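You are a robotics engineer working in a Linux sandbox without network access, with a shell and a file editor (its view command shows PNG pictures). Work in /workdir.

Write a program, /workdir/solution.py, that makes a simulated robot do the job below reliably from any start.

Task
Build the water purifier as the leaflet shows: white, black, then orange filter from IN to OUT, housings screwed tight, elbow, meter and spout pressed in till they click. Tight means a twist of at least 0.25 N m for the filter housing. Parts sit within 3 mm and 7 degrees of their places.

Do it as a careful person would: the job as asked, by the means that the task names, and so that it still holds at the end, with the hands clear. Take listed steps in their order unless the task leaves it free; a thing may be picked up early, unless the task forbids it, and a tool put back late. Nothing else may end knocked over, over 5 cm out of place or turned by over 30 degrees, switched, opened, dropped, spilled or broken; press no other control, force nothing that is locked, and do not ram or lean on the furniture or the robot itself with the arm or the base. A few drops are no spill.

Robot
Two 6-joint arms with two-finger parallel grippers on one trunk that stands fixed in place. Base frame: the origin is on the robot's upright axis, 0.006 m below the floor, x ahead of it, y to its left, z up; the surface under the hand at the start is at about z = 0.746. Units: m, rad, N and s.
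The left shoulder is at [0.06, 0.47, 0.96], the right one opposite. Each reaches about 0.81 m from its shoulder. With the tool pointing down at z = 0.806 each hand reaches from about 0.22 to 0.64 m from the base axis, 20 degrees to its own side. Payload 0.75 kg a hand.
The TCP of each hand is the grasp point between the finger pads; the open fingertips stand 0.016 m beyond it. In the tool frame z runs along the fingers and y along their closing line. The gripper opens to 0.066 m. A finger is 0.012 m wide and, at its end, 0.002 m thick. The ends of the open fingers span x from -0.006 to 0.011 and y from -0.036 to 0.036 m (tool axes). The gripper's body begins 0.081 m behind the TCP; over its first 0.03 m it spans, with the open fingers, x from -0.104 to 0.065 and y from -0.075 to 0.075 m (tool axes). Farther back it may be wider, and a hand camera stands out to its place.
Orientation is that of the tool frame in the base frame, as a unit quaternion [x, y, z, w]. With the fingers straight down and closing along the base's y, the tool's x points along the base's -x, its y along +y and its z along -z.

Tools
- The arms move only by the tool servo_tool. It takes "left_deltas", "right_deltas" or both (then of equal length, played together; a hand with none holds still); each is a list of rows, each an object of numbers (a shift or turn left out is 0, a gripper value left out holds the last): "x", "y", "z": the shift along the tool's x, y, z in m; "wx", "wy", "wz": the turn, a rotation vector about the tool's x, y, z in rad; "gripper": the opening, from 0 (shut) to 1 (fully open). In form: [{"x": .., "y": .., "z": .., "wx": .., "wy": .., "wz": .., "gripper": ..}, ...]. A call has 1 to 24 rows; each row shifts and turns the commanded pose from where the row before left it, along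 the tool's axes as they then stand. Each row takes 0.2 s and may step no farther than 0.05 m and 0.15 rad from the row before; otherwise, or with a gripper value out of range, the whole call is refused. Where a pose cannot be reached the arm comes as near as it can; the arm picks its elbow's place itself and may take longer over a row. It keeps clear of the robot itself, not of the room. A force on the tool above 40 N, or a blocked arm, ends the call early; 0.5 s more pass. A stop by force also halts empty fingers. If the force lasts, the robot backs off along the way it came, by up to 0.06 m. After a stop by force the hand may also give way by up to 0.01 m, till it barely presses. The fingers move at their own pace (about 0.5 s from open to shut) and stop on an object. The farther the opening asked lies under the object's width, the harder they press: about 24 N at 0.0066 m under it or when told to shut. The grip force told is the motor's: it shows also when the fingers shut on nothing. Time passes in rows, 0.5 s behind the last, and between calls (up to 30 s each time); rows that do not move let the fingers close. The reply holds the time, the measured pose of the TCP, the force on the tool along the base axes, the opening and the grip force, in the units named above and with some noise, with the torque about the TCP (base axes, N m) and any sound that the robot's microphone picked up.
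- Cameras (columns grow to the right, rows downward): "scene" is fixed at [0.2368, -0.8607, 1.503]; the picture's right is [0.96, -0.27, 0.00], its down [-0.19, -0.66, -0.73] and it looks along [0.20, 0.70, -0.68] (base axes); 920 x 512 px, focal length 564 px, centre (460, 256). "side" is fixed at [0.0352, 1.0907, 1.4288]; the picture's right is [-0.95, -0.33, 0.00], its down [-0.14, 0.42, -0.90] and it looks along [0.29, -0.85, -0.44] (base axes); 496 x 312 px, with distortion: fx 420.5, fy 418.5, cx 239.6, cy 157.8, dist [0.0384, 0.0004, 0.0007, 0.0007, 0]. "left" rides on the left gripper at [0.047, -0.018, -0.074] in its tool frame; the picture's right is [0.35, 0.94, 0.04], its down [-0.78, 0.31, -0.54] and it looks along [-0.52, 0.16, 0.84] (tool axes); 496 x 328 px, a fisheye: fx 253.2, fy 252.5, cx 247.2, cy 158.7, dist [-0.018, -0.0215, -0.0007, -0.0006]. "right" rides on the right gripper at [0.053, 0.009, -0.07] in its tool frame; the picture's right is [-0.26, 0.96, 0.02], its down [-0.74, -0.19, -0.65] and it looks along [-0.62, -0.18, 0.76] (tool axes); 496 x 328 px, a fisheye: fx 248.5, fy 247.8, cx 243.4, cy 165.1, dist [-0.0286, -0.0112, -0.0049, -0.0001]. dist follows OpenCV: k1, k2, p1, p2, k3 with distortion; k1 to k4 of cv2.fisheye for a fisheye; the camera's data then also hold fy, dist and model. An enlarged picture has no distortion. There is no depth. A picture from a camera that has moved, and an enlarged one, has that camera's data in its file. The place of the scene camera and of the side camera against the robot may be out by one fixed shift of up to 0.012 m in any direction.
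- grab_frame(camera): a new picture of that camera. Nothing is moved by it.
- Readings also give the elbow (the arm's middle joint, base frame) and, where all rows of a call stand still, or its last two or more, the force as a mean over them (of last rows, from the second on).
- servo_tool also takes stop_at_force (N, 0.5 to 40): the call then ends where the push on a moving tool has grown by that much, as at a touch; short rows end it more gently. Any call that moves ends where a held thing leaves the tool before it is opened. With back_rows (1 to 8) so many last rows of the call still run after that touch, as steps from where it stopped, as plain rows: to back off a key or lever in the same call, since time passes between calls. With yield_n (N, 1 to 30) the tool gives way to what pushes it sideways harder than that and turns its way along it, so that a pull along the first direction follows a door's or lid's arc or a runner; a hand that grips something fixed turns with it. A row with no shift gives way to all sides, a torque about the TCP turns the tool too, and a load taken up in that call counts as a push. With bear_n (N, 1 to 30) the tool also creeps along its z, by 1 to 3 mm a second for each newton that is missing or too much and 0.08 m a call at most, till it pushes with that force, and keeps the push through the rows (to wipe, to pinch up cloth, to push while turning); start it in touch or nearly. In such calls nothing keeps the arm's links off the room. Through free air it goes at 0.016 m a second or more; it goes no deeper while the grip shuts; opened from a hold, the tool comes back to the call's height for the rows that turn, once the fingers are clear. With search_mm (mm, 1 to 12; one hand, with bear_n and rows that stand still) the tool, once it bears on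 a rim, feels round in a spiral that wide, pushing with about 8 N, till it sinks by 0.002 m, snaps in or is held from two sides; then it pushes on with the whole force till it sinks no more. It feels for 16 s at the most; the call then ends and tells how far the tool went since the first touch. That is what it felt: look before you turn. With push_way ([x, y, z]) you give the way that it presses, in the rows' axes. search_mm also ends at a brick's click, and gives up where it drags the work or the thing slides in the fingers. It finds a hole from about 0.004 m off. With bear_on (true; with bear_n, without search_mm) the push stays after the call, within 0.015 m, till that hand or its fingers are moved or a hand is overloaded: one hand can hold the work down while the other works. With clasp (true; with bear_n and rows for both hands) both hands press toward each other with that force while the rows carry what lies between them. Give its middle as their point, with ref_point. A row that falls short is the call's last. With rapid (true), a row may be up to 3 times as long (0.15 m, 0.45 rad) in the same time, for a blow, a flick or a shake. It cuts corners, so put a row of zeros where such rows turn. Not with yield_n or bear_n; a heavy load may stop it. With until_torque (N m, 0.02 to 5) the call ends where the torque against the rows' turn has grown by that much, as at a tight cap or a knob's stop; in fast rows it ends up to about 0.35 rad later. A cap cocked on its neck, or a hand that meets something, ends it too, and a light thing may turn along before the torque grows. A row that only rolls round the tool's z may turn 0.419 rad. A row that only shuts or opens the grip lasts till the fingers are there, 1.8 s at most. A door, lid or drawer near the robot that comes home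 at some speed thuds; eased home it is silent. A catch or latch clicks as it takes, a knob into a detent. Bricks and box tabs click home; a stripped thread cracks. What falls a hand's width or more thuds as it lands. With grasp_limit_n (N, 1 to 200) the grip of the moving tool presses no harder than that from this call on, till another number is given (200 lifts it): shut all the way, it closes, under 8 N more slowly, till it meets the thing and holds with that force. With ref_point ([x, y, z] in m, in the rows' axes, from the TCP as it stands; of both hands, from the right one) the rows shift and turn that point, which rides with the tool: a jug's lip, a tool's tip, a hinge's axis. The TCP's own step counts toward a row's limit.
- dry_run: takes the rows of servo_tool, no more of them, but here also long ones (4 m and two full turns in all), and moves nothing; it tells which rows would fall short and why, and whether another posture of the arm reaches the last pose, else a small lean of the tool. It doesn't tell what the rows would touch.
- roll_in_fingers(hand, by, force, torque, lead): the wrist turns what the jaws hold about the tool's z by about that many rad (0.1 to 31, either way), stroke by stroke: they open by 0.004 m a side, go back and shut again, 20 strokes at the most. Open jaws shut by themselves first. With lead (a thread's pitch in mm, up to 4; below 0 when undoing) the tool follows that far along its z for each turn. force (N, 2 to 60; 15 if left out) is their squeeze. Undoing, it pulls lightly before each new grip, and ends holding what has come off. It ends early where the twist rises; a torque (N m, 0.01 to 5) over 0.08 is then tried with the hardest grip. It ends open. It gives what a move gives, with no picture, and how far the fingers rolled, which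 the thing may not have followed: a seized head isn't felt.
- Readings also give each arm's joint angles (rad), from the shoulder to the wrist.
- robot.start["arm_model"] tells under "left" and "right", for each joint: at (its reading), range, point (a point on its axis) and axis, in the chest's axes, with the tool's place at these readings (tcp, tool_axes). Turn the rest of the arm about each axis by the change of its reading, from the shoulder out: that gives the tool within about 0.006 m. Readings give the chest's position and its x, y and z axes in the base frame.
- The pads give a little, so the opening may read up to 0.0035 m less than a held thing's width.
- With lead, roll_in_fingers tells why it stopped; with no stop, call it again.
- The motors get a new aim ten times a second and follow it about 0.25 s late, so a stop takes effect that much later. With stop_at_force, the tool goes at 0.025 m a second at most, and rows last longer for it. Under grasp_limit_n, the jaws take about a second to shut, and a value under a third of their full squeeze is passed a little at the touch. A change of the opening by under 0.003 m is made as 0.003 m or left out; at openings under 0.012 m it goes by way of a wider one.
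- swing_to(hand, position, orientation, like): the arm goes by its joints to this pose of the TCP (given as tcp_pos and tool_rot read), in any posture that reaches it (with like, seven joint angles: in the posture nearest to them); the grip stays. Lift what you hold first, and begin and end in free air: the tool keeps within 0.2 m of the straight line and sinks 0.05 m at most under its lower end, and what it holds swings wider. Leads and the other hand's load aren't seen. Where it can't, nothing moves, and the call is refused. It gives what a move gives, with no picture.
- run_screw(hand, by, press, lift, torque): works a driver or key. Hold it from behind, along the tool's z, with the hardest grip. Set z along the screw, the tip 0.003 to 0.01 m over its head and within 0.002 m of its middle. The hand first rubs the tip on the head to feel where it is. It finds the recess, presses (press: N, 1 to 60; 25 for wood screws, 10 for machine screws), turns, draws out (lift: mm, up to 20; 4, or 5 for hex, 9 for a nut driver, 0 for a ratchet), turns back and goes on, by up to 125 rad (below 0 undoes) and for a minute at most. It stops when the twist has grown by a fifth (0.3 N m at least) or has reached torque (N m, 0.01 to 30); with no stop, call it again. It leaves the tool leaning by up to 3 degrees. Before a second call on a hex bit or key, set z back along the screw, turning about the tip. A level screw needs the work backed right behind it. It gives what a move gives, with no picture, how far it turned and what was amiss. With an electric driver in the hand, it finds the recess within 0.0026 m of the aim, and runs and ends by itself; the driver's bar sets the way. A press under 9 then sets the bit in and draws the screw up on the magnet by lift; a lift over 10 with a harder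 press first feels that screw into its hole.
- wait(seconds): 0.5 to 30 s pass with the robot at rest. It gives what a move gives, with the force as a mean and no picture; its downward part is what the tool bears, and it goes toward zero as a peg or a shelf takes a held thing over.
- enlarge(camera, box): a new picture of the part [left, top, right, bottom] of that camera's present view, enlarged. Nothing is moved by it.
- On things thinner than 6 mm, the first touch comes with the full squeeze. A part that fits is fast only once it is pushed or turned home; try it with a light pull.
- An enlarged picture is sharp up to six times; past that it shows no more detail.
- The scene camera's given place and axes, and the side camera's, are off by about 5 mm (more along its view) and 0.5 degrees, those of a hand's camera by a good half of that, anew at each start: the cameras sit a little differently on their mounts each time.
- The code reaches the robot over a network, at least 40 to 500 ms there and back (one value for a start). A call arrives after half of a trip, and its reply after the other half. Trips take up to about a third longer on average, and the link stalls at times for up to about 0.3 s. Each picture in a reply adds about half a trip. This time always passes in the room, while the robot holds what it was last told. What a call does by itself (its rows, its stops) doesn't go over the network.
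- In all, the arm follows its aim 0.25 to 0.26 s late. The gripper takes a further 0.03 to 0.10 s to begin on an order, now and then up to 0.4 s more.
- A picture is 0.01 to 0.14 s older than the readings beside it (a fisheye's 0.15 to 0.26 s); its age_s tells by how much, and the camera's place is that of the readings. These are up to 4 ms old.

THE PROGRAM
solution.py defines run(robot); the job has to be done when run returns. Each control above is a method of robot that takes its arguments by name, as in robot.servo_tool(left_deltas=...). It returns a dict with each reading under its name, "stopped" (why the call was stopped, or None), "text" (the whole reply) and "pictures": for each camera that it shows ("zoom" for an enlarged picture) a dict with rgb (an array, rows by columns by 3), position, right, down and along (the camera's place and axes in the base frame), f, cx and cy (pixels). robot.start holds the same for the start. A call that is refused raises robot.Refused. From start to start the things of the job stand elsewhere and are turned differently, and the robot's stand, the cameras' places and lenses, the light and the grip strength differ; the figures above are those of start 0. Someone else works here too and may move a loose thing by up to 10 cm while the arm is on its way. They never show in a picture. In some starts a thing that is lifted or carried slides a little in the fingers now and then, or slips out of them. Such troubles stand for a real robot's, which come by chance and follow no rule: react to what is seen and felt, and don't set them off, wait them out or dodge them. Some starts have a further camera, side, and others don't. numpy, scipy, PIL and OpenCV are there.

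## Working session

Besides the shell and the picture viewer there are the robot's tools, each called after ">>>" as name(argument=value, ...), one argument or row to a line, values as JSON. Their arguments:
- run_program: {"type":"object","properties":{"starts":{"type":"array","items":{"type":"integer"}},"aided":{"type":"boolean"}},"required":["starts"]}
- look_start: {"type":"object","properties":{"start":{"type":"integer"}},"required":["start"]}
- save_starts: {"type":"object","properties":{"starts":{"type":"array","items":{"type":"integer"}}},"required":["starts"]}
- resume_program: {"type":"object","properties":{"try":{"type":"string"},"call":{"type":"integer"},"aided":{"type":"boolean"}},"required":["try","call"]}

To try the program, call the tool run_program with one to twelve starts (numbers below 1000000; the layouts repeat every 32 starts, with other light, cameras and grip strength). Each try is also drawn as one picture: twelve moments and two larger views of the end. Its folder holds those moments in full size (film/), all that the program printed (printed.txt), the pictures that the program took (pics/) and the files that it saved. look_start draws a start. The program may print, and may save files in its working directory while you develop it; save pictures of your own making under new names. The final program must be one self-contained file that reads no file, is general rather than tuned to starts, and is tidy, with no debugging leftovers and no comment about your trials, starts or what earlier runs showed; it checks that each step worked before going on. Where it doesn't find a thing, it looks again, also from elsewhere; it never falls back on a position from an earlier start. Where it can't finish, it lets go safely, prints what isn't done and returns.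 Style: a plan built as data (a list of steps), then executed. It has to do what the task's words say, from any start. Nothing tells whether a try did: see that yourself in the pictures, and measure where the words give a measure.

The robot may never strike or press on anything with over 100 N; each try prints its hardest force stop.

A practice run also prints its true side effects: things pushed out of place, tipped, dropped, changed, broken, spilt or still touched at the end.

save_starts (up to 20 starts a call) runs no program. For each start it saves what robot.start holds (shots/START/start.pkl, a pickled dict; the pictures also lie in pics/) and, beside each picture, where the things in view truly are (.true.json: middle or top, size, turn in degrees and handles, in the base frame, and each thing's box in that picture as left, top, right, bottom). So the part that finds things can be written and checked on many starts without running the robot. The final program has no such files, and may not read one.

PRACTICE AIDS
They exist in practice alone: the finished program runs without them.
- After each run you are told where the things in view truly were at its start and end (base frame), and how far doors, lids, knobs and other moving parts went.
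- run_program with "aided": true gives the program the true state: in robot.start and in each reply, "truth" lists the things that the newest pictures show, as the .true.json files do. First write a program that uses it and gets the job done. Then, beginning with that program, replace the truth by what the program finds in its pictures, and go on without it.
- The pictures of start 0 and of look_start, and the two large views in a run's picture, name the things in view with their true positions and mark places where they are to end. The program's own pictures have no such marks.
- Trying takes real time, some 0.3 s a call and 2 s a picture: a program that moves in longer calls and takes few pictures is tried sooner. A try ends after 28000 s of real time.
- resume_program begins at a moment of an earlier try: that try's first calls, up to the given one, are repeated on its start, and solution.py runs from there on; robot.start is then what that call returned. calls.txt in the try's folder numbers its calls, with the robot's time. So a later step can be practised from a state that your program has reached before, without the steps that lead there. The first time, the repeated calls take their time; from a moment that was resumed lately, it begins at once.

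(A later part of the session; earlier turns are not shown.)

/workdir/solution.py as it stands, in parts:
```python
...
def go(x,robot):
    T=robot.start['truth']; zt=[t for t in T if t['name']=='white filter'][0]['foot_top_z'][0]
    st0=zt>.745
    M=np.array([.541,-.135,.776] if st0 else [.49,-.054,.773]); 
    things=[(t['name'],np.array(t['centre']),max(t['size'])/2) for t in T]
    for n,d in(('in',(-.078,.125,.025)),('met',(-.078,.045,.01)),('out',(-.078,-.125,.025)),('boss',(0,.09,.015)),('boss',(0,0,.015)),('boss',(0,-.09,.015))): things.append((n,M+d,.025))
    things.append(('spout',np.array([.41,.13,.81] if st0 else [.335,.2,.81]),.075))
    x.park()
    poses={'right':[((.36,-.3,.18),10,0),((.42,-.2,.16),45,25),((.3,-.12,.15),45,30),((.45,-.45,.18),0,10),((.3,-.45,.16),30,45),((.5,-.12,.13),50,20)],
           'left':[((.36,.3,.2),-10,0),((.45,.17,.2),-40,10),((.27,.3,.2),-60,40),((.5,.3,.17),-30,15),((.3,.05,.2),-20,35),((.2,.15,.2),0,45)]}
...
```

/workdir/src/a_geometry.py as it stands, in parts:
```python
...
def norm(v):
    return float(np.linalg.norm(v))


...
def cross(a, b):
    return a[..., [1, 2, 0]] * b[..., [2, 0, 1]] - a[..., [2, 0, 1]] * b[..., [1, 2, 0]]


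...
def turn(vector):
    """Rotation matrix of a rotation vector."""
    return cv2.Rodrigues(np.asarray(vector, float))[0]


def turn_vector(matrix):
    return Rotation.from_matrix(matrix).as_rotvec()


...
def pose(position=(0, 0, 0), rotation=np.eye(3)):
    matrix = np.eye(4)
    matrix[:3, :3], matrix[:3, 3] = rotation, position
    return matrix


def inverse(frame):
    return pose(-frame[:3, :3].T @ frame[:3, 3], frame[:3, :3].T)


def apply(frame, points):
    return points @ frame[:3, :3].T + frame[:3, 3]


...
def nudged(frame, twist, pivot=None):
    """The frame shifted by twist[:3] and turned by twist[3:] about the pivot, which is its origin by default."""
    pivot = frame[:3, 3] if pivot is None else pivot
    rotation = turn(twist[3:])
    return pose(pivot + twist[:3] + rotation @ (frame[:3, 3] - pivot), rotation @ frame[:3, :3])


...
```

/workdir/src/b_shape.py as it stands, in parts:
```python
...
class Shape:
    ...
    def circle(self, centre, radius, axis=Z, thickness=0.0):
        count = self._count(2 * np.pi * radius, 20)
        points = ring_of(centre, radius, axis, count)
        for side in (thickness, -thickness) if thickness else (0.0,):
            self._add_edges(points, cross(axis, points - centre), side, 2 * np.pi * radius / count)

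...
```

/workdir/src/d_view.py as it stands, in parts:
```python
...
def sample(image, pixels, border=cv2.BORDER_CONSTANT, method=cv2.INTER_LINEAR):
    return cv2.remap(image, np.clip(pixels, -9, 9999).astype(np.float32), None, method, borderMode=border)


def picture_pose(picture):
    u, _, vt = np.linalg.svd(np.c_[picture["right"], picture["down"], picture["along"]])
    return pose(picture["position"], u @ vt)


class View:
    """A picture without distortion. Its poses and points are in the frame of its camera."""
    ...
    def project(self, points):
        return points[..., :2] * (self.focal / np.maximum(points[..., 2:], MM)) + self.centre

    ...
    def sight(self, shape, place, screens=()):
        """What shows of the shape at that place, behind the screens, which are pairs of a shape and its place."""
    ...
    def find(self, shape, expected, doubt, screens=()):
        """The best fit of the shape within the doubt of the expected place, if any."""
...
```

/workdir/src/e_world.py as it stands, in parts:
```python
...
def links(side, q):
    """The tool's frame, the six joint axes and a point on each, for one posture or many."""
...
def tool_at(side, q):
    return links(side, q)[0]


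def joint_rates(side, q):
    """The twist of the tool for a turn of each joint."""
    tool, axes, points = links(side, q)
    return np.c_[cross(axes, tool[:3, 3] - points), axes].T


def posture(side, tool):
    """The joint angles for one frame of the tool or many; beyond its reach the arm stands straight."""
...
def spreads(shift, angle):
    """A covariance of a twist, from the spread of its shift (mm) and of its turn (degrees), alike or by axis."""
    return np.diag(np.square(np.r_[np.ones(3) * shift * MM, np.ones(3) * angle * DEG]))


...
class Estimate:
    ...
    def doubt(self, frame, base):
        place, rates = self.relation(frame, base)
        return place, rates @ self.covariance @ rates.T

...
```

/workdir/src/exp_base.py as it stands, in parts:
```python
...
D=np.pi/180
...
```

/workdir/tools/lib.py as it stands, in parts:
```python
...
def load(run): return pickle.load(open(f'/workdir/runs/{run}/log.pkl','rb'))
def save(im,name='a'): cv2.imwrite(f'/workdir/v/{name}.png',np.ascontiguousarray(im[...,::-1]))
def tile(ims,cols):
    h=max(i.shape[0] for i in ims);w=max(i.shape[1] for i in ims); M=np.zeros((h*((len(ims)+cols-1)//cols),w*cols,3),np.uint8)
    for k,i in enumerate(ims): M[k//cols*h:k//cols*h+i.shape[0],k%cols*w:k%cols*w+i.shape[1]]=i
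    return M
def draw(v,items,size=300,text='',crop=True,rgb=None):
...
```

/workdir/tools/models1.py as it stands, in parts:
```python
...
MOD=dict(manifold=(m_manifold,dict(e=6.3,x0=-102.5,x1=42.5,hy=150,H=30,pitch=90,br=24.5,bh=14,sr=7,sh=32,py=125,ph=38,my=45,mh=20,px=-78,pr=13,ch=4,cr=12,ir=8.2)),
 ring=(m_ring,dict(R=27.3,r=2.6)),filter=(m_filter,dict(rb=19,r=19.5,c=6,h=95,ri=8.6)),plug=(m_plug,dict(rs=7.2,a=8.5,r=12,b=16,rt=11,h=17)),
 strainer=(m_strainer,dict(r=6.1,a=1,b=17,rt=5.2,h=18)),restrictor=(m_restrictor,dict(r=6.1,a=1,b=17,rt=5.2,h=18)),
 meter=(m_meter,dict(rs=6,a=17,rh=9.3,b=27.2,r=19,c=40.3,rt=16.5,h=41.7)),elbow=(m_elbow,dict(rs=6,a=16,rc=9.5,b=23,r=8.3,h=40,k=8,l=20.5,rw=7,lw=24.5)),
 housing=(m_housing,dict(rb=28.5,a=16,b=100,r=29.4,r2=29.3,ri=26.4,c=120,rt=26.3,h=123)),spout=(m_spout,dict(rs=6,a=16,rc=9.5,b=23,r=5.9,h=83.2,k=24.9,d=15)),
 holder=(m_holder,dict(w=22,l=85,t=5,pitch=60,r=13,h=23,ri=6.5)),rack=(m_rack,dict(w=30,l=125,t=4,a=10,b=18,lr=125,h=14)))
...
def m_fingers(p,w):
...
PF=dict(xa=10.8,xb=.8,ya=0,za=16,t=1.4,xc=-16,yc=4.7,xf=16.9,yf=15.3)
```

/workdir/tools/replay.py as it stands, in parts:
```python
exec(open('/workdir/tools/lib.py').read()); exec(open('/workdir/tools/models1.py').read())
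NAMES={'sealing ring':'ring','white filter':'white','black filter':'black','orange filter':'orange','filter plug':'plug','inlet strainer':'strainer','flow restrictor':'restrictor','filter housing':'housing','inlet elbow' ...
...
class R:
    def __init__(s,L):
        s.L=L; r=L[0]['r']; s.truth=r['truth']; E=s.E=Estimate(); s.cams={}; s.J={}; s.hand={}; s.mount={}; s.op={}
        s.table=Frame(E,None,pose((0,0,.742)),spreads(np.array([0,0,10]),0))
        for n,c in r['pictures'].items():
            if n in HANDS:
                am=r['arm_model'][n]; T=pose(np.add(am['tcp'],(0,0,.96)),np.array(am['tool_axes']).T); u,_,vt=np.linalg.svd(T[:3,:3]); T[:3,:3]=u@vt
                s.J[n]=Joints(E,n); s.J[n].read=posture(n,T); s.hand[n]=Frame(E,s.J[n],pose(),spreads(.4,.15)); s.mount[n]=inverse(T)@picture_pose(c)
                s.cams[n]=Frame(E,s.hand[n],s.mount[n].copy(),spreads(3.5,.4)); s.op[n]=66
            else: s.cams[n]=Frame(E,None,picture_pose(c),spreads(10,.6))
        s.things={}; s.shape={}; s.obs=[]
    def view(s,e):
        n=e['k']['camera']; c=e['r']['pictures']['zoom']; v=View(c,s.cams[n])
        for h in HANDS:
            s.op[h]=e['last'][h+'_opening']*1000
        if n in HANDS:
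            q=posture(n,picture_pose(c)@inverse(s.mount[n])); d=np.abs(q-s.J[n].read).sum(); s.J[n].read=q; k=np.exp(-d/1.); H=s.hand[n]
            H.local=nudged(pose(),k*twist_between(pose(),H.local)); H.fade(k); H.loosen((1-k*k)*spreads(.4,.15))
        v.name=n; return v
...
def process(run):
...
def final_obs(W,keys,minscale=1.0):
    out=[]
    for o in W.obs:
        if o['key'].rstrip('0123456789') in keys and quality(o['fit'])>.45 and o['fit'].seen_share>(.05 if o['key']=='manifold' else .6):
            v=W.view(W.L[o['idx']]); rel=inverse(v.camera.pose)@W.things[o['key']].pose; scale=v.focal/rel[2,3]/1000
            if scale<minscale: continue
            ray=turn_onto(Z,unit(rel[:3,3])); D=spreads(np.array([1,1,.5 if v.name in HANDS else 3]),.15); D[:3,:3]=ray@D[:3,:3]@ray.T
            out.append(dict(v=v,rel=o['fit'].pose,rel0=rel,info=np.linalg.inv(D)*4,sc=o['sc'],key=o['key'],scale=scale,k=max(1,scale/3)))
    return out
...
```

View /workdir/v/a.png

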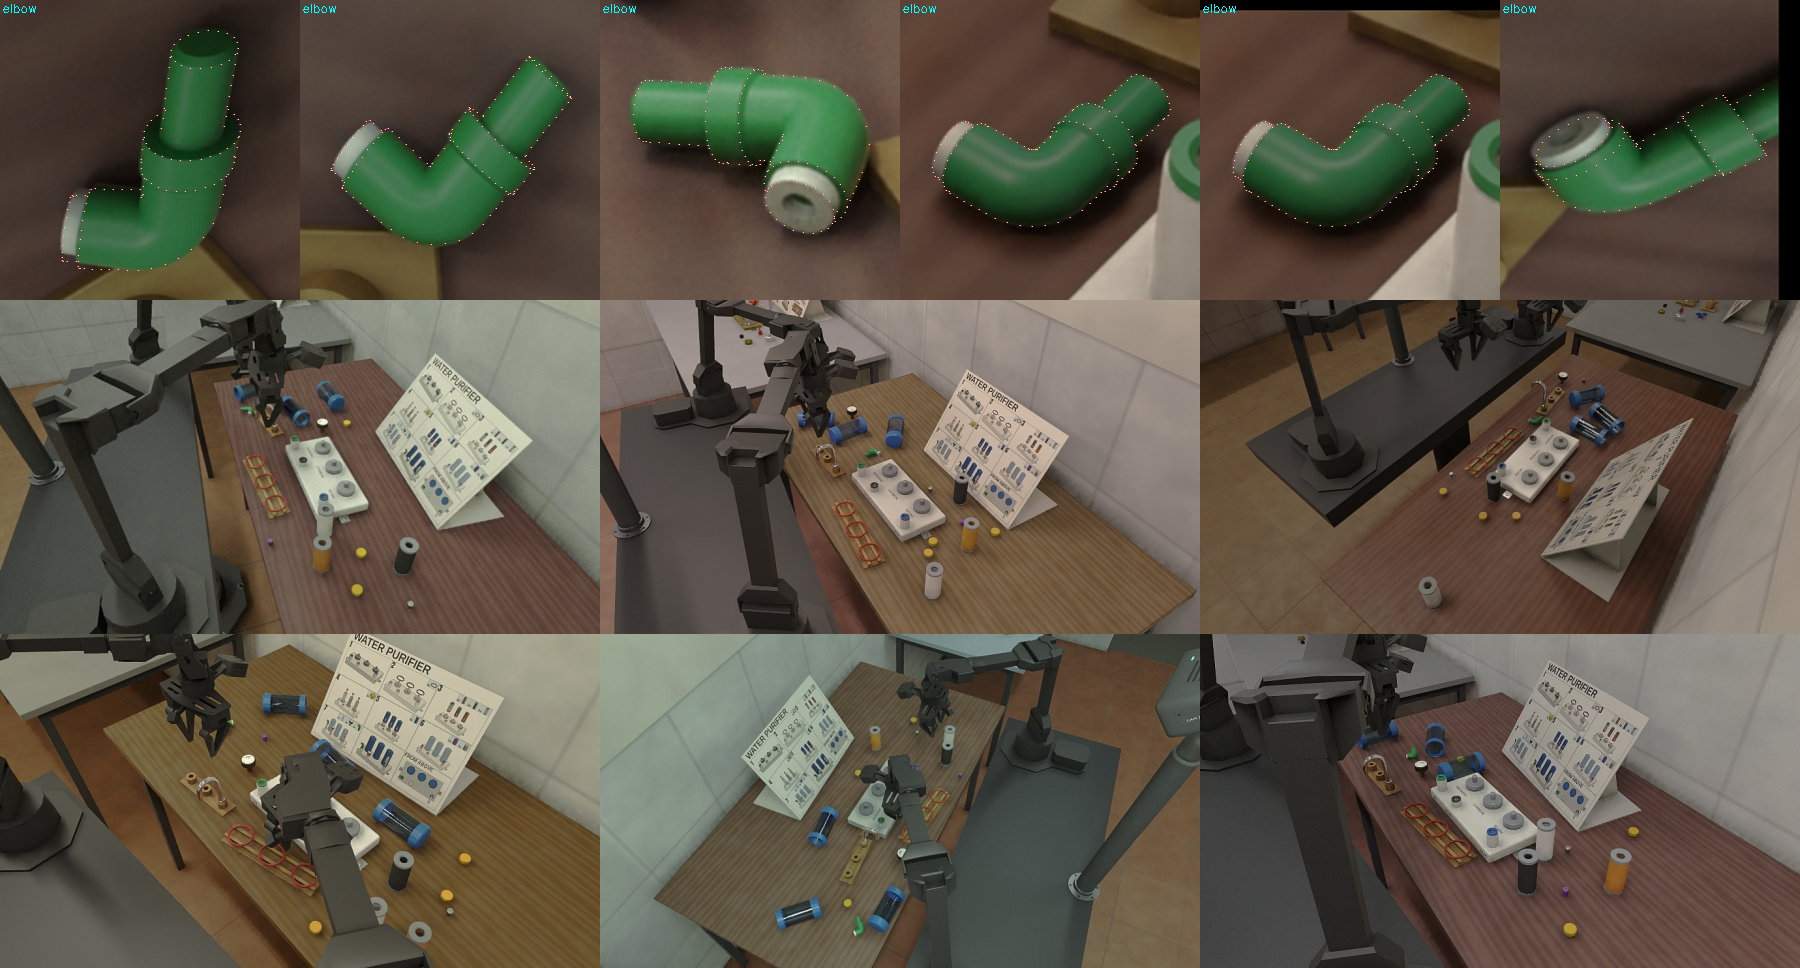

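```bash
cd /workdir; python3 - <<'E'
p='tools/models1.py'; s=open(p).read()
s=s.replace("rs=6,a=16,rc=9.5,b=23,r=8.3,h=40,k=8,l=20.5,rw=7,lw=24.5","rs=6.1,a=16.8,rc=9.5,b=23.8,r=8.5,h=40.7,k=8.5,l=20.3,rw=7,lw=24.4")
open(p,'w').write(s)
E
cat > /tmp/s.py <<'E'
exec(open('/workdir/tools/replay.py').read())
from scipy.optimize import least_squares
for k,px in((0,[(667,82),(816,215),(670,348),(577,198)]),(3,np.array([(968-600,369-300),(1070-600,430-300),(1008-600,529-300),(925-600,456-300)])*920/600),(14,np.array([(1549-1200,661-634),(1649-1200,718-634),(1581-1200,831-634),(1502-1200,760-634)])*920/600)):
    st=pickle.load(open(f'shots/{k}/start.pkl','rb')); c=st['pictures']['scene']; v=View(c,None); inv=inverse(picture_pose(c)); z=json.load(open(f'shots/{k}/pics/000_scene.true.json'))['things']; z=min(t['foot_top_z'][0] for t in z if 'elbow' not in t['name'])
    def f(x):
        P=pose((x[0],x[1],z+.003),turn(Z*x[2])@turn(Y*x[3])); w,h=x[4:]
        return (v.project(apply(inv@P,np.array([(0,w/2,h),(0,-w/2,h),(0,-w/2,0),(0,w/2,0)])))-px).ravel()
    r=least_squares(f,[.7,0,0,.4,.36,.3]); print(r.x*[1e3,1e3,1/DEG,1/DEG,1e3,1e3],r.fun.std())
Ws=[process(r) for r in('005_start0','005_start7','004_start0','004_start7','004_start9')]
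S={}
for W in Ws:
    for o in W.obs:
        if o['ok'] and o['fit'].edge_share>.7 and o['idx'] is not None:
            v=W.view(W.L[o['idx']]); s=v.sight(W.shape[o['key']],o['fit'].pose,o['sc'])
            if len(s.spots)==0 or v.focal/o['fit'].pose[2,3]<900: continue
            c=sample(v.image,v.project(s.spots)[None])[0]; lg=np.log(c+12); F=np.c_[lg[:,0]-lg[:,1],lg[:,2]-lg[:,1],np.log(c.mean(1)+12)]
            for k in np.unique(s.spot_colours): S.setdefault((COLOUR_NAMES[k],o['key'].rstrip('0123456789')),[]).append(F[s.spot_colours==k])
for k in sorted(S): F=np.vstack(S[k]); print(k,len(F),*np.percentile(F,[8,50,92],axis=0).T)
obs=[]
for W in Ws[2:]:
    for i,e in enumerate(W.L):
        if e['name']=='enlarge' and e['tag']=='fing':
            v=W.view(e); P,D=W.E.doubt(W.hand[v.name],v.camera); f=v.find(m_fingers(PF,W.op[v.name]),P,D+spreads(1.5,.5))
            if f: print(i,v.name,W.op[v.name],'%.2f %.2f %.2f'%(f.edge_share,f.colour_share,f.seen_share),P[:3,:3].T@(f.pose[:3,3]-P[:3,3])*1000,np.sqrt(np.diag(D)[:3])*1000); obs.append(draw(v,[(m_fingers(PF,W.op[v.name]),f.pose,())],300,crop=False))
save(tile(obs[:18],6))
E
python3 /tmp/s.py 2>&1 | grep -v '^housing1\|^manifold \[\|^rack\|^holder\|^elbow14'
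```

```text
[ 743.01 -189.59   -2.62   30.43  419.7   296.44] 0.6411172530968695
[ 663.22 -157.77   10.04   29.65  387.64  311.58] 0.4866887943362068
[683.15 -94.95  -9.48  28.36 384.94 302.94] 1.8149475763381318
('black', 'black') 266 [-0.01  0.08  0.22] [-0.16 -0.1  -0.06] [3.48 3.79 4.26]
('black', 'manifold') 215 [-0.04  0.03  0.08] [-0.07 -0.05 -0.03] [4.33 4.53 4.67]
('black', 'meter') 128 [0.03 0.15 0.27] [-0.29 -0.14 -0.09] [3.32 3.82 4.17]
('blue', 'housing') 466 [-0.56 -0.38  0.03] [0.09 0.23 0.4 ] [4.09 4.56 4.83]
('blue', 'manifold') 169 [-0.41 -0.27 -0.1 ] [0.18 0.27 0.3 ] [4.64 4.76 4.83]
('green', 'elbow') 433 [-0.74 -0.48 -0.13] [-0.55 -0.42 -0.3 ] [3.77 4.37 4.68]
('green', 'manifold') 118 [-0.63 -0.48 -0.3 ] [-0.44 -0.38 -0.27] [4.7  4.73 4.83]
('grey', 'black') 89 [-0.05  0.03  0.08] [-0.06 -0.05 -0.04] [4.81 4.87 4.99]
('grey', 'manifold') 343 [-0.05  0.04  0.07] [-0.06 -0.04 -0.03] [4.84 4.96 5.03]
('grey', 'orange') 48 [-0.06 -0.05  0.04] [-0.07 -0.05 -0.04] [4.79 4.87 5.04]
('grey', 'strainer') 66 [-0.03  0.05  0.05] [-0.11 -0.07 -0.02] [5.07 5.17 5.52]
('grey', 'white') 53 [-0.06 -0.05  0.04] [-0.06 -0.05 -0.04] [4.8  4.88 5.02]
('orange', 'meter') 96 [0.33 0.42 0.51] [-1.15 -0.79 -0.4 ] [3.61 3.84 4.17]
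('orange', 'orange') 103 [0.2  0.31 0.4 ] [-0.82 -0.69 -0.44] [4.24 4.42 4.64]
('purple', 'restrictor') 166 [0.18 0.32 0.5 ] [0.14 0.28 0.49] [4.01 4.71 4.94]
('red', 'ring') 1891 [0.58 0.67 0.76] [-0.23 -0.18 -0.15] [4.47 4.59 4.75]
('white', 'elbow') 107 [-0.07  0.04  0.1 ] [-0.2  -0.1  -0.07] [4.31 4.94 5.21]
('white', 'manifold') 205 [-0.03  0.05  0.09] [-0.11 -0.09 -0.08] [5.17 5.3  5.38]
('white', 'meter') 155 [-0.02  0.02  0.07] [-0.16 -0.12 -0.08] [4.95 5.39 5.51]
('white', 'white') 147 [-0.02 -0.01  0.09] [-0.16 -0.1  -0.08] [4.5  4.81 4.99]
('wood', 'holder') 171 [0.06 0.14 0.17] [-0.43 -0.37 -0.28] [4.55 4.74 4.9 ]
('wood', 'rack') 49 [0.06 0.08 0.16] [-0.41 -0.34 -0.28] [4.7  4.82 4.9 ]
('yellow', 'plug') 330 [0.11 0.17 0.27] [-1.27 -0.98 -0.63] [4.3  4.81 5.03]
121 right 66.0 0.99 0.98 0.94 [-2.27 -0.22  0.39] [0.31 0.53 0.51]
124 right 40.099999999999994 0.98 0.97 1.00 [-2.48 -0.24  0.89] [0.31 0.53 0.51]
127 right 19.900000000000002 0.99 0.97 1.00 [-2.41 -0.21  0.75] [0.31 0.53 0.51]
130 right 0.0 0.81 0.96 1.00 [-1.12 -1.02 -1.98] [0.31 0.53 0.51]
165 left 66.0 0.99 0.98 1.00 [-2.23  0.19  0.1 ] [0.3  0.44 0.45]
168 left 40.099999999999994 0.97 0.97 1.00 [-2.42  0.26  0.58] [0.3  0.44 0.45]
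171 left 19.900000000000002 0.98 0.96 1.00 [-1.61 -0.3  -1.71] [0.3  0.44 0.45]
174 left 0.0 0.67 0.92 1.00 [-2.3   0.22 -1.11] [0.3  0.44 0.45]
121 right 66.0 0.98 0.96 0.98 [-2.86  0.07  0.78] [0.29 0.48 0.53]
124 right 40.0 0.99 0.94 1.00 [-2.89  0.1   0.97] [0.29 0.48 0.53]
127 right 20.1 0.91 0.84 1.00 [-2.4   0.6  -0.52] [0.29 0.48 0.53]
130 right 0.0 0.64 0.97 1.00 [-2.54  0.3  -1.24] [0.29 0.48 0.53]
165 left 66.0 0.99 0.99 1.00 [-2.53  0.17 -0.35] [0.38 0.47 0.46]
168 left 40.0 0.98 0.99 1.00 [-2.58  0.18 -0.19] [0.38 0.47 0.46]
171 left 20.1 0.99 0.91 1.00 [-2.93  0.14  0.41] [0.38 0.47 0.46]
174 left 0.0 0.72 0.99 1.00 [-1.82 -0.43 -3.  ] [0.38 0.47 0.46]
121 right 66.10000000000001 0.98 0.96 0.97 [ 7.09 -0.24 -1.37] [1.22 1.5  1.4 ]
124 right 40.0 0.98 0.82 1.00 [ 6.97 -0.22 -1.2 ] [1.22 1.5  1.4 ]
127 right 20.0 0.98 0.68 1.00 [ 6.44 -0.3  -0.14] [1.22 1.5  1.4 ]
130 right 0.0 0.74 0.81 1.00 [ 3.37 -2.5   2.62] [1.22 1.5  1.4 ]
165 left 66.10000000000001 0.96 0.79 1.00 [-1.7   0.43  1.08] [0.38 0.55 0.65]
168 left 40.0 0.99 0.53 1.00 [-1.68  0.46  1.13] [0.38 0.55 0.65]
171 left 20.0 0.85 0.48 1.00 [-2.41  0.76  2.33] [0.38 0.55 0.65]
174 left 0.0 0.73 0.86 1.00 [-1.48  0.32 -0.87] [0.38 0.55 0.65]
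```

```bash
cd /workdir
cat > /tmp/s.py <<'E'
exec(open('/workdir/tools/lib.py').read())
def tool(r,h): return pose(r[h+'_tcp_pos'],Rotation.from_quat(r[h+'_tool_rot']).as_matrix())
def grav(h,q):
    T,ax,pt=links(h,q); g=lambda p,j:(cross(p-pt[j],-Z)@ax[j]); z=T[:3,2]; x=T[:3,0]
    return np.array([[0,0,0,0],[g(pt[2],1),g(pt[3]-pt[2]+pt[1],1),g(pt[1]+.1*z,1),g(pt[1]+.1*x,1)],[0,g(pt[3],2),g(pt[2]+.1*z,2),g(pt[2]+.1*x,2)]]+[[0,0,g(pt[j]+.1*z,j),g(pt[j]+.1*x,j)] for j in(3,4,5)])
ALL=[]
for run in('004_start0','004_start7','004_start9','005_start0','005_start7'):
    L=load(run); prev={h:posture(h,tool(L[0]['r'],h)) for h in HANDS}; D=[]
    for e in L[1:]:
        if e['name'] in('servo_tool','swing_to'):
            for h in HANDS:
                q=posture(h,tool(e['r'],h))
                if e['name']=='servo_tool' and h+'_deltas' in e['k'] and not e['r']['stopped'] and len(e['k'][h+'_deltas'])<24:
                    qc=posture(h,pose(*e['cmd'][h])); W=np.r_[e['r'][h+'_contact_force'],e['r'][h+'_wrist_torque']]
                    if q[4]>.3 and q[2]>.4: D.append((qc-q,q-prev[h],grav(h,q),joint_rates(h,q).T@W,h))
                prev[h]=q
    ALL+=D
    for h in HANDS:
        d=[x for x in D if x[4]==h]; lag,dq,G,tau=(np.array([x[i] for x in d]) for i in range(4))
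        out=[]
        for j in range(6):
            m=np.abs(dq[:,j])>.004
            A=np.c_[np.sign(dq[m,j]),G[m,j]]; c=np.linalg.lstsq(A,lag[m,j],rcond=1e-6)[0]; out.append('%.1f/%.1f'%(c[0]*1e3,(A@c-lag[m,j]).std()*1e3))
        print(run,h,len(d),out)
lag,dq,G,tau=(np.array([x[i] for x in ALL]) for i in range(4))
for j in range(6):
    m=np.abs(dq[:,j])>.004; A=np.c_[np.sign(dq[m,j]),G[m,j],np.ones(m.sum())]; c=np.linalg.lstsq(A,lag[m,j],rcond=1e-6)[0]; res=A@c-lag[m,j]
    B=np.c_[lag[:,j],G[:,j]]; k=np.linalg.lstsq(B,tau[:,j],rcond=1e-6)[0]
    B2=np.c_[tau[:,j],G[:,j]]; k2=np.linalg.lstsq(B2,lag[:,j],rcond=1e-6)[0]
    print(j,c*1e3,'res %.1f'%(res.std()*1e3),'| k',k,'res %.2f of %.2f'%((B@k-tau[:,j]).std(),tau[:,j].std()),'| inv %.0f'%(1/k2[0]),k2[1:]*1e3)
E
python3 /tmp/s.py
```

```text
004_start0 left 20 ['0.6/1.7', '11.4/4.9', '7.6/5.4', '1.9/2.8', '1.2/3.7', '3.5/3.6']
004_start0 right 80 ['2.1/2.1', '12.5/4.9', '8.3/2.7', '0.9/3.4', '2.7/2.8', '3.1/4.0']
004_start7 left 20 ['0.4/1.8', '11.8/4.4', '4.2/7.7', '0.9/3.8', '6.7/4.7', '2.3/3.5']
004_start7 right 80 ['1.8/1.9', '13.2/3.7', '8.3/3.1', '1.2/3.2', '2.5/3.4', '3.1/3.8']
004_start9 left 20 ['0.7/2.0', '11.8/2.6', '4.8/4.3', '2.8/3.1', '2.8/4.2', '4.1/4.3']
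004_start9 right 80 ['0.2/2.2', '12.2/6.8', '7.8/3.9', '0.8/2.2', '1.8/3.3', '3.4/2.8']
005_start0 left 8 ['1.7/1.4', '-0.9/3.3', '7.4/5.3', '3.7/2.8', '2.7/3.5', '4.0/1.6']
005_start0 right 13 ['1.4/3.9', '9.6/6.2', '7.7/2.5', '-1.7/4.8', '2.7/4.0', '-422.4/1451.5']
005_start7 left 8 ['2.6/2.9', '-2.6/3.4', '6.6/6.6', '2.3/3.9', '5.7/4.6', '6.1/6.5']
005_start7 right 12 ['1.1/4.9', '3.3/4.2', '6.4/4.9', '2.2/4.9', '1.1/5.6', '-456.1/1489.5']
0 [ 1.17  0.    0.    0.    0.   -0.35] res 2.8 | k [-24.   0.   0.   0.   0.] res 0.32 of 0.33 | inv -587 [0. 0. 0. 0.]
1 [  11.28  -58.59   37.98 -137.36   85.89   -4.81] res 6.6 | k [  1.03   4.29   0.12 -11.42  -1.65] res 1.03 of 1.07 | inv 8959 [ -14.29  -12.7  -185.42   40.18]
2 [   7.33   -0.   -156.59   31.1   -92.2    24.34] res 5.6 | k [-264.18    0.     -7.82    2.07    3.21] res 1.76 of 2.92 | inv -422 [  0.   -36.42  52.93  14.53]
3 [   1.52   -0.      0.   -158.79    6.93    0.42] res 4.0 | k [-6.68 -0.    0.   -4.14 -0.95] res 0.12 of 0.13 | inv -147 [  -0.      0.   -241.85   -3.66]
4 [  3.36   0.    -0.   -64.78  25.33   6.01] res 4.8 | k [95.7  -0.    0.   -3.94 -2.23] res 1.72 of 1.81 | inv 1082 [  0.     0.   -85.07 -44.39]
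5 [  -44.3      0.       0.      -0.   10826.88    66.08] res 583.5 | k [0.01 0.   0.   0.   0.09] res 0.05 of 0.05 | inv 2 [    0.       0.      -0.   11829.14]
```

```bash
cd /workdir; cat > /tmp/exp.py <<'E'

import pickle
def tool_read(r,h): return pose(r[h+'_tcp_pos'],Rotation.from_quat(r[h+'_tool_rot']).as_matrix())
def ori(psi,th,phi=0): return turn(Z*psi)@turn(Y*(np.pi-th))@turn(Z*phi)
def run(robot):
    rng=np.random.default_rng(1); log=[]; aim={h:posture(h,tool_read(robot.start,h)) for h in HANDS}
    def go(h,qs,tag,**k):
        rows=[]; T=tool_at(h,aim[h])
        for q in qs:
            N=tool_at(h,q); d=inverse(T)@N; rows.append(dict(zip(('x','y','z','wx','wy','wz'),map(float,np.r_[d[:3,3],turn_vector(d[:3,:3])])))); T=N
        for i in range(0,len(rows),24): r=robot.servo_tool(**{h+'_deltas':rows[i:i+24]},**k)
        aim[h]=qs[-1]; log.append((tag,h,aim[h].copy(),{a:b for a,b in r.items() if a!='pictures'})); return r
    def line(h,q1):
        q0=aim[h]; T=tool_at(h,np.linspace(q0,q1,40)); n=max(np.linalg.norm(np.diff(T[:,:3,3],axis=0),axis=1).max()*39/.035,max(norm(turn_vector(a[:3,:3].T@b[:3,:3])) for a,b in zip(T,T[1:]))*39/.11)
        n=int(np.ceil(n)); s=np.r_[.3,np.ones(n),.5,.15].cumsum(); return [q0+(q1-q0)*t for t in s/s[-1]]
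    for h in HANDS: go(h,line(h,posture(h,pose((.25,.62*(1 if h=='left' else -1),1.1),ori(.5*(1 if h=='left' else -1),0)))),'park')
    for h in HANDS:
        g=1 if h=='left' else -1; park=aim[h].copy()
        for i in range(14):
            while True:
                a=rng.uniform(-.2,1.1)*-g; r=rng.uniform(.3,.72); p=SHOULDERS[h]+[r*np.cos(a),r*np.sin(a),rng.uniform(-.01,.08)]
                q=posture(h,pose(p,ori(a+rng.uniform(-1,1),rng.uniform(0,.8),rng.uniform(-.5,.5))))
                if (q>LOWEST).all() and (q<HIGHEST).all() and p[0]<.6: break
            go(h,line(h,q),'long'); 
            if i<3: r=robot.wait(seconds=1); log.append(('wait',h,aim[h].copy(),r))
            if i%4==0:
                for s in [1]*8+[-1]*8: go(h,[aim[h]+s*np.array([.002,.005,.004,.003,.003,.003])],'small')
            else:
                for s in(1,-1): go(h,list(np.linspace(aim[h],aim[h]+s*.05,4)[1:]),'mid')
        go(h,line(h,park),'park')
    pickle.dump(log,open('log.pkl','wb'))
E
cat src/a_*.py src/e_*.py /tmp/exp.py > solution.py
```

```text
(no output)
```

>>> run_program(
  starts=[0,7],
)

```text
start 0: the program ran to its end; ended at 307 s after 212 calls; force stops 0; side effects: none; picture: runs/006_start0/film.png
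truly, at the start (base frame, m): sealing ring middle [0.335, -0.027, 0.763], turned 99.0 degrees; white filter middle [0.454, -0.326, 0.794], turned 52.0 degrees; filter plug middle [0.516, -0.413, 0.755], turned -53.0 degrees; sealing ring middle [0.346, -0.117, 0.763], turned 97.0 degrees; black filter middle [0.593, -0.472, 0.794], turned -7.0 degrees; filter plug middle [0.675, 0.083, 0.755], turned 20.0 degrees; sealing ring middle [0.356, -0.206, 0.763], turned -64.0 degrees; orange filter middle [0.416, -0.414, 0.794], turned 152.0 degrees; filter plug middle [0.47, -0.499, 0.755], turned 16.0 degrees; inlet strainer middle [0.565, -0.561, 0.755], turned -157.0 degrees; flow restrictor middle [0.316, -0.321, 0.755], turned 160.0 degrees; filter housing middle [0.669, 0.235, 0.776], turned 96.0 degrees; filter housing middle [0.4, 0.363, 0.776], turned -162.0 degrees; filter housing middle [0.514, 0.181, 0.776], turned -75.0 degrees; inlet elbow middle [0.361, 0.259, 0.755], turned 60.0 degrees; pressure meter middle [0.583, 0.075, 0.767], turned -111.0 degrees
truly, at the end (base frame, m): sealing ring middle [0.335, -0.027, 0.763], turned 99.0 degrees; white filter middle [0.454, -0.326, 0.794], turned 52.0 degrees; filter plug middle [0.516, -0.413, 0.755], turned -53.0 degrees; sealing ring middle [0.346, -0.117, 0.763], turned 97.0 degrees; black filter middle [0.593, -0.472, 0.794], turned -7.0 degrees; filter plug middle [0.675, 0.083, 0.755], turned 20.0 degrees; sealing ring middle [0.356, -0.206, 0.763], turned -64.0 degrees; orange filter middle [0.416, -0.414, 0.794], turned 152.0 degrees; filter plug middle [0.47, -0.499, 0.755], turned 16.0 degrees; inlet strainer middle [0.565, -0.561, 0.755], turned -157.0 degrees; flow restrictor middle [0.316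, -0.321, 0.755], turned 160.0 degrees; filter housing middle [0.669, 0.235, 0.776], turned 96.0 degrees; filter housing middle [0.4, 0.363, 0.776], turned -162.0 degrees; filter housing middle [0.514, 0.181, 0.776], turned -75.0 degrees; inlet elbow middle [0.361, 0.259, 0.755], turned 60.0 degrees; pressure meter middle [0.583, 0.075, 0.767], turned -111.0 degrees

start 7: the program ran to its end; ended at 300 s after 211 calls; force stops 0; side effects: none; picture: runs/006_start7/film.png
truly, at the start (base frame, m): sealing ring middle [0.329, -0.007, 0.76], turned -72.0 degrees; white filter middle [0.516, -0.571, 0.791], turned 61.0 degrees; filter plug middle [0.536, -0.264, 0.752], turned -168.0 degrees; sealing ring middle [0.327, -0.096, 0.76], turned -92.0 degrees; black filter middle [0.44, -0.246, 0.791], turned -58.0 degrees; filter plug middle [0.313, -0.328, 0.752], turned 52.0 degrees; sealing ring middle [0.326, -0.187, 0.76], turned 89.0 degrees; orange filter middle [0.601, -0.117, 0.791], turned -127.0 degrees; filter plug middle [0.462, -0.321, 0.752], turned -112.0 degrees; inlet strainer middle [0.287, -0.266, 0.752], turned 10.0 degrees; flow restrictor middle [0.372, 0.428, 0.752], turned 30.0 degrees; filter housing middle [0.534, 0.157, 0.773], turned -5.0 degrees; filter housing middle [0.553, 0.25, 0.773], turned -20.0 degrees; filter housing middle [0.438, 0.32, 0.773], turned 59.0 degrees; inlet elbow middle [0.351, 0.109, 0.753], turned -3.0 degrees; pressure meter middle [0.304, 0.371, 0.764], turned 23.0 degrees
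truly, at the end (base frame, m): sealing ring middle [0.329, -0.007, 0.76], turned -72.0 degrees; white filter middle [0.516, -0.571, 0.791], turned 61.0 degrees; filter plug middle [0.536, -0.264, 0.752], turned -168.0 degrees; sealing ring middle [0.327, -0.096, 0.76], turned -92.0 degrees; black filter middle [0.44, -0.246, 0.791], turned -58.0 degrees; filter plug middle [0.313, -0.328, 0.752], turned 52.0 degrees; sealing ring middle [0.326, -0.187, 0.76], turned 89.0 degrees; orange filter middle [0.601, -0.117, 0.791], turned -127.0 degrees; filter plug middle [0.462, -0.321, 0.752], turned -112.0 degrees; inlet strainer middle [0.287, -0.266, 0.752], turned 10.0 degrees; flow restrictor middle [0.372, 0.428, 0.752], turned 30.0 degrees; filter housing middle [0.534, 0.157, 0.773], turned -5.0 degrees; filter housing middle [0.553, 0.25, 0.773], turned -20.0 degrees; filter housing middle [0.438, 0.32, 0.773], turned 59.0 degrees; inlet elbow middle [0.351, 0.109, 0.753], turned -3.0 degrees; pressure meter middle [0.304, 0.371, 0.764], turned 23.0 degrees
```

```bash
cd /workdir; cat > /tmp/s.py <<'E'
exec(open('/workdir/tools/lib.py').read())
import matplotlib; matplotlib.use('Agg'); import matplotlib.pyplot as plt
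E
python3 /tmp/s.py 2>&1 | tail -1
cat > /tmp/s.py <<'E'
exec(open('/workdir/tools/lib.py').read())
np.set_printoptions(precision=1)
def tool(r,h): return pose(r[h+'_tcp_pos'],Rotation.from_quat(r[h+'_tool_rot']).as_matrix())
L=load('006_start0'); prev=None
for tag,h,aim,r in L[:32]:
    q=posture(h,tool(r,h)); W=np.r_[r[h+'_contact_force'],r[h+'_wrist_torque']]
    print(tag[:4],h[0],'dq',(q-prev)*1e3 if prev is not None else '', 'lag',(aim-q)*1e3,'tau',joint_rates(h,q).T@W*10); prev=q
E
python3 /tmp/s.py
```

```text
ModuleNotFoundError: No module named 'matplotlib'
park l dq  lag [-23.3 -14.6  -5.1  21.1   3.1 -21.6] tau [ -0.2  -3.2 -27.1  -0.1 -16.4  -0.1]
park r dq [-1368.6    -5.2    -3.2    36.8     1.2  -369.7] lag [  8.7  -9.4  -1.8 -15.7   1.9  11.5] tau [  0.6  -1.8 -26.4   1.2 -11.6  -0.3]
long l dq [  27.   585.  -213.9 -624.5 -556.5 1592.7] lag [-3.5  9.8 -9.3 -3.9 -6.7  6.3] tau [-8.6  2.5 25.8  4.5 19.5  0.2]
wait l dq [-0.   0.4 -0.6  0.1  0.1 -0.2] lag [-3.4  9.4 -8.7 -3.9 -6.8  6.4] tau [-7.9  6.4 28.6  6.  19.6  0.3]
smal l dq [-0.1  3.6 -0.4 -0.5 -3.2  9.5] lag [-1.3 10.7 -4.3 -0.4 -0.6 -0.1] tau [-2.9 -3.7  9.6  1.3  7.9 -0.2]
smal l dq [ 1.1  2.6 -0.1 -2.7  1.2  8.3] lag [-0.4 13.2 -0.3  5.3  1.3 -5.4] tau [  3.8 -15.7 -12.7  -1.7  -2.    0.2]
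smal l dq [1.1 5.2 1.5 1.1 0.1 2.6] lag [ 0.5 13.   2.2  7.1  4.1 -5. ] tau [ -1.2 -17.7 -14.1  -5.3  -2.8  -0.4]
smal l dq [1.9 5.4 6.5 1.8 1.5 0.8] lag [ 0.6 12.6 -0.3  8.3  5.6 -2.8] tau [  0.3 -14.7 -12.6  -4.5  -3.6  -0.6]
smal l dq [ 3.1  8.9  1.7  4.8 10.2  5.4] lag [-0.5  8.8  2.   6.5 -1.6 -5.1] tau [ -1.7 -13.3 -13.9  -5.5  -2.2  -0. ]
smal l dq [1.3 2.4 3.9 1.8 0.2 0.6] lag [ 0.2 11.4  2.2  7.7  1.2 -2.8] tau [  1.1 -15.6 -12.9  -4.3  -2.5  -0.4]
smal l dq [2.8 5.5 3.3 0.4 2.2 5.7] lag [-0.5 10.9  2.8 10.3  2.  -5.5] tau [ -3.  -17.3 -15.9  -7.1  -3.3  -0.6]
smal l dq [0.8 4.2 7.8 3.6 0.1 1. ] lag [ 0.7 11.7 -1.   9.8  4.8 -3.5] tau [ -3.7 -11.1  -4.8  -3.7   0.2  -0.2]
smal l dq [ 1.   0.4  0.6 -0.1  4.   0.2] lag [-2.3  6.3 -5.6  6.8 -2.1 -6.7] tau [-7.7  6.7 25.7  4.6 13.2  0.1]
smal l dq [-1.1 -0.3 -0.9  0.3 -6.  -7.4] lag [-3.2  1.6 -8.7  3.5  0.8 -2.3] tau [ 4.9 -0.1 -7.6  0.7 -3.7  0.4]
smal l dq [-1.2  0.5 -5.2  0.2  1.6 -3. ] lag [-4.  -3.9 -7.5  0.3 -3.8 -2.3] tau [-2.2 16.5 25.3  7.8  7.6  0.6]
smal l dq [-3.3 -0.4 -3.9 -4.9  0.7 -1.1] lag [-2.7 -8.5 -7.6  2.1 -7.5 -4.1] tau [-3.4 17.8 22.4  6.6  8.   0.3]
smal l dq [-0.1 -0.4 -0.7 -4.3 -7.  -0.9] lag [ -4.6 -13.1 -10.9   3.4  -3.5  -6.2] tau [ 4.1 14.3 -2.   2.4 -6.3  0.6]
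smal l dq [-2.5 -2.3 -3.6 -1.8 -1.1 -1.5] lag [ -4.1 -15.7 -11.3   2.3  -5.4  -7.8] tau [ 0.8 24.4 14.9  6.3 -1.4  0.5]
smal l dq [-3.7 -7.1 -0.7 -1.  -5.8 -6.7] lag [ -2.5 -13.7 -14.6   0.2  -2.6  -4.1] tau [ 0.5 28.5 17.5  5.9  0.7  0.3]
smal l dq [-2.7 -5.3 -5.9 -0.5 -2.9 -9. ] lag [ -1.8 -13.4 -12.8  -2.3  -2.7   1.9] tau [ 3.6 21.5 13.8  6.4  0.8  0.6]
long l dq [ 687.6 -259.3  195.8  367.2  -90.4 -310.1] lag [ -6.6 -14.5  -1.3  18.9  -4.3 -12.2] tau [  0.2  -2.2 -34.5  -4.4 -19.7  -0.1]
wait l dq [ 0.9  0.  -0.  -0.3  0.2  0.9] lag [ -7.5 -14.6  -1.3  19.1  -4.5 -13.2] tau [  2.6  -2.9 -35.4  -3.8 -20.1  -0.5]
mid l dq [48.9 29.3 48.8 47.7 40.  47.3] lag [ -6.4   6.2  -0.1  21.4   5.5 -10.5] tau [ -2.8 -16.4 -21.   -4.3  -8.6  -0.7]
mid l dq [-42.9 -27.2 -33.3 -47.3 -38.7 -36.1] lag [-13.4 -16.7 -16.8  18.8  -5.7 -24.4] tau [-1.3 19.7 14.2  2.1  3.   0.7]
long l dq [ -686.   -223.8   273.2   622.7   -98.8 -1597.1] lag [ -9.6  -3.7   2.3  19.    1.1 -18. ] tau [ -1.2  -1.4 -30.2   3.3 -15.7  -0.7]
wait l dq [-0.2 -0.3  0.3  0.5  0.4 -2.4] lag [ -9.4  -3.4   2.   18.4   0.8 -15.6] tau [ -4.6  -1.4 -29.8   1.8 -15.8  -0.6]
mid l dq [41.2 34.6 49.  56.7 44.  34.7] lag [-0.6 12.   2.9 11.7  6.8 -0.3] tau [ -2.8 -11.9 -16.4   1.   -6.3  -0.4]
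mid l dq [-45.2 -35.  -31.2 -42.1 -41.3 -41.7] lag [ -5.4  -3.  -15.9   3.8  -1.9  -8.6] tau [-0.8 19.1 19.1 -2.8  5.   0.4]
long l dq [ 962.3  640.  -758.2 -886.4  223.7 2019.6] lag [-3.9 -6.9 -9.7 14.8 -6.5 -5.6] tau [-4.5  6.8 22.3  4.2 15.6  0.5]
mid l dq [52.1 43.4 43.4 38.7 42.  57.5] lag [ -6.   -0.3  -3.1  26.1   1.6 -13.1] tau [ -3.6 -18.4 -13.7  -5.9  -3.7  -0.5]
mid l dq [-48.4 -22.3 -35.  -40.  -40.8 -47.8] lag [ -7.6 -28.  -18.2  16.1  -7.7 -15.3] tau [ 0.  26.6 16.   5.5  2.4  0.7]
long l dq [ -890.7  -491.6   471.7   496.7  -199.  -1310.6] lag [-3.2 -8.7  1.6  7.6 -1.8 -6.3] tau [  1.5  -2.1 -33.5   0.3 -20.1   0. ]
```

```bash
cd /workdir; cat > /tmp/s.py <<'E'
exec(open('/workdir/tools/lib.py').read())
from scipy.optimize import least_squares
np.set_printoptions(precision=1)
def tool(r,h): return pose(r[h+'_tcp_pos'],Rotation.from_quat(r[h+'_tool_rot']).as_matrix())
def grav(h,q):
    T,ax,pt=links(h,q); g=lambda p,j:(cross(p-pt[j],-Z)@ax[j]); z=T[:3,2]; x=T[:3,0]
    return np.array([[0,0,0],[g(pt[2],1),g(pt[3]-pt[2]+pt[1],1),g(pt[1]+.1*z,1)],[0,g(pt[3],2),g(pt[2]+.1*z,2)]]+[[0,0,g(pt[j]+.1*z,j)] for j in(3,4,5)])
for run,st in(('006_start0',0),('006_start7',7)):
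    L=load(run); S=pickle.load(open(f'shots/{st}/start.pkl','rb'))
    for h in HANDS:
        T0=tool(S,h); prev=posture(h,T0); D=[]
        for tag,hh,aim,r in L:
            if hh!=h or tag=='wait': continue
            q=posture(h,tool(r,h)); D.append((tag,aim,q,q-prev)); prev=q
        D=[d for d in D if d[0]!='small']; A=tool_at(h,np.array([d[1] for d in D])); Q=np.array([d[2] for d in D]); dq=np.array([d[3] for d in D]); G=np.array([grav(h,q) for q in Q]); mid=np.array([d[0]=='mid' for d in D])[:,None]
        def lagof(x): return posture(h,nudged(T0,x[:6])@inverse(T0)@A)-Q
        def f(x):
            m=np.sign(dq)*np.where(mid,x[6:12],x[12:18]); m[:,1]+=G[:,1]@x[18:21]; m[:,2]+=G[:,2,1:]@x[21:23]; m[:,3]+=G[:,3,2]*x[23]; m[:,4]+=G[:,4,2]*x[24]
            return ((lagof(x)-m)*1e3).ravel()
        r=least_squares(f,np.zeros(25),loss='soft_l1',f_scale=2); x=r.x*1e3
        print(run,h,'E',x[:6],Rotation.from_matrix(nudged(T0,r.x[:6])[:3,:3]).as_quat().round(3).tolist(),'\n  mid',x[6:12],'long',x[12:18],'sag',x[18:],'\n  res mid',r.fun.reshape(-1,6)[mid[:,0]].std(0),'long',r.fun.reshape(-1,6)[~mid[:,0]].std(0))
        if st==0 and h=='left':
            for d,l,e in list(zip(D,lagof(r.x),dq))[:22]: print('    ',d[0],np.sign(e).astype(int),l*1e3)
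E
python3 /tmp/s.py
```

```text
006_start0 left E [ -0.6   0.    9.7 -17.9 -12.7  -0.3] [0.003, 1.0, -0.001, 0.001] 
  mid [ 1.5 11.3  8.8  3.5  5.2  2.4] long [ 2.6 10.   8.   2.5  3.8  1.6] sag [-59.9 -35.4 -33.2 -30.1  21.2 -89.3  20.5] 
  res mid [1.8 3.4 2.1 1.8 2.3 3.1] long [2.2 2.5 3.1 4.  3.5 5.6]
     park [ 1 -1  1 -1  1  1] [  2.1 -14.9  -0.7  -1.    0.8   1.3]
     long [-1  1 -1 -1 -1  1] [ -2.2  -7.  -12.3 -11.3  -5.9   9.8]
     long [ 1 -1  1  1 -1 -1] [  2.6 -24.8  -0.5  -4.9  -3.9   2.9]
     mid [1 1 1 1 1 1] [ 1.2 -3.2  0.6 -1.2  5.3  4.5]
     mid [-1 -1 -1 -1 -1 -1] [ -4.2 -27.  -16.   -5.   -5.3  -9.2]
     long [-1 -1  1  1 -1 -1] [ -7.1 -20.3   1.1  11.4  -3.6 -14.5]
     mid [1 1 1 1 1 1] [ 1.8 -4.1  1.5  3.5  1.7  3.7]
     mid [-1 -1 -1 -1 -1 -1] [ -2.8 -19.6 -17.1  -3.8  -6.6  -5.1]
     long [ 1  1 -1 -1  1  1] [  2.4 -12.8  -7.8  -9.   -4.1   5.2]
     mid [1 1 1 1 1 1] [-1.4 -5.1 -1.3  3.1  3.6 -2.1]
     mid [-1 -1 -1 -1 -1 -1] [ -1.3 -34.  -16.2  -7.7  -5.3  -4.5]
     long [-1 -1  1  1 -1 -1] [  0.4 -25.2   0.3  -3.2  -4.4   0. ]
     long [ 1 -1  1  1  1 -1] [ -0.4 -17.5   0.6  10.1   4.3  -8. ]
     mid [1 1 1 1 1 1] [ 2.6 -2.   0.8  8.   3.  -1.5]
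     mid [-1 -1 -1 -1 -1 -1] [ -0.2 -19.1 -17.7  -0.5  -3.9   2.5]
     long [-1 -1  1 -1 -1  1] [ -6.6 -14.8  -1.7   8.8   3.5  -7.1]
     mid [1 1 1 1 1 1] [ 2.3 -5.9  1.9  5.9  5.1  3.9]
     mid [-1 -1 -1 -1 -1 -1] [ -2.5 -15.9 -20.5   0.5   0.7  -2.1]
     long [-1  1 -1 -1  1  1] [ -2.2  -4.4 -22.   -3.9   6.4  -2.2]
     mid [1 1 1 1 1 1] [ 1.5 -5.   0.9 -1.8  6.5 -1.5]
     mid [-1 -1 -1 -1 -1 -1] [ -1.6 -32.7 -12.1  -6.2  -7.1  -3.6]
     long [ 1 -1  1  1  1 -1] [  2.7 -22.2  -0.3   1.9   5.7  -4.9]
006_start0 right E [ -0.4  -0.    6.3  11.4 -12.8  -1.6] [-0.0, 1.0, 0.001, 0.0] 
  mid [ 1.3 13.8  7.3  2.4  3.9  3.6] long [ 2.2 13.4  7.2  2.2  1.8  3. ] sag [ -61.5  -25.4  -20.2  -27.6   13.  -115.5  -65.2] 
  res mid [1.4 3.7 3.2 3.1 3.5 3.5] long [2.6 3.2 5.2 2.9 4.5 4.7]
006_start7 left E [ -0.2   0.    6.  -14.9  -9.7  -1.5] [0.002, 1.0, -0.001, -0.0] 
  mid [ 2.  11.8  7.6  2.6  3.7  2.6] long [ 3.5 10.9  7.7  1.3  1.6  2.2] sag [ -60.7  -30.4   36.9  -24.8   18.7 -102.4 -141.1] 
  res mid [2.7 3.7 2.7 2.7 3.2 4.5] long [2.7 3.4 3.5 3.  3.8 4.6]
006_start7 right E [-0.4 -0.4  6.8 16.9 -7.  -3.3] [-0.0, 1.0, 0.001, 0.001] 
  mid [ 0.6 14.2  7.9  3.4  5.2  2.6] long [ 2.  16.   9.   2.3  1.6  1.1] sag [ -76.5  -19.1  -18.4  -19.1  -35.5 -123.2  -60.2] 
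  res mid [1.8 5.8 6.5 3.7 3.9 3.3] long [2.2 4.8 6.6 4.4 3.4 4.8]
```

```bash
cd /workdir; cat > /tmp/s.py <<'E'
exec(open('/workdir/tools/lib.py').read())
def tool(r,h): return pose(r[h+'_tcp_pos'],Rotation.from_quat(r[h+'_tool_rot']).as_matrix())
rows=[]
for run,st in(('006_start0',0),('006_start7',7)):
    L=load(run); S=pickle.load(open(f'shots/{st}/start.pkl','rb'))
    for h in HANDS:
        T0=tool(S,h); E=pose(T0[:3,3]+[0,0,.007],np.diag([-1.,1,-1]))@inverse(T0); D=[(t,posture(h,E@tool_at(h,a)),posture(h,tool(r,h))) for t,hh,a,r in L if hh==h and t!='wait']
        idx=[i for i in range(1,len(D)) if D[i][0]=='small' and D[i-1][0]!='small']
        for i in idx[:2]:
            A=np.array([d[1] for d in D[i-1:i+16]]); Q=np.array([d[2] for d in D[i-1:i+16]]); ims=[]
            for j in range(6):
                im=np.full((170,280,3),255,np.uint8); x=(A[:,j]-A[0,j])*1e3; y=(Q[:,j]-A[0,j])*1e3; k=250/x.max(); y=y-(y.max()+y.min())/2
                P=np.c_[15+x*k,85-y*150/x.max()].astype(np.int32)
                cv2.polylines(im,[P[:9]],False,(255,0,0)); cv2.polylines(im,[P[8:]],False,(0,0,255)); [cv2.circle(im,tuple(map(int,p)),2,(0,0,0),-1) for p in P]
                cv2.putText(im,f'{st}{h[0]} j{j+1} span {x.max():.0f}',(2,12),0,.4,(0,0,0)); im[-1]=im[:,-1]=0; ims.append(im)
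            rows+=ims
save(tile(rows[:36],6))
E
python3 /tmp/s.py
```

```text
(no output)
```

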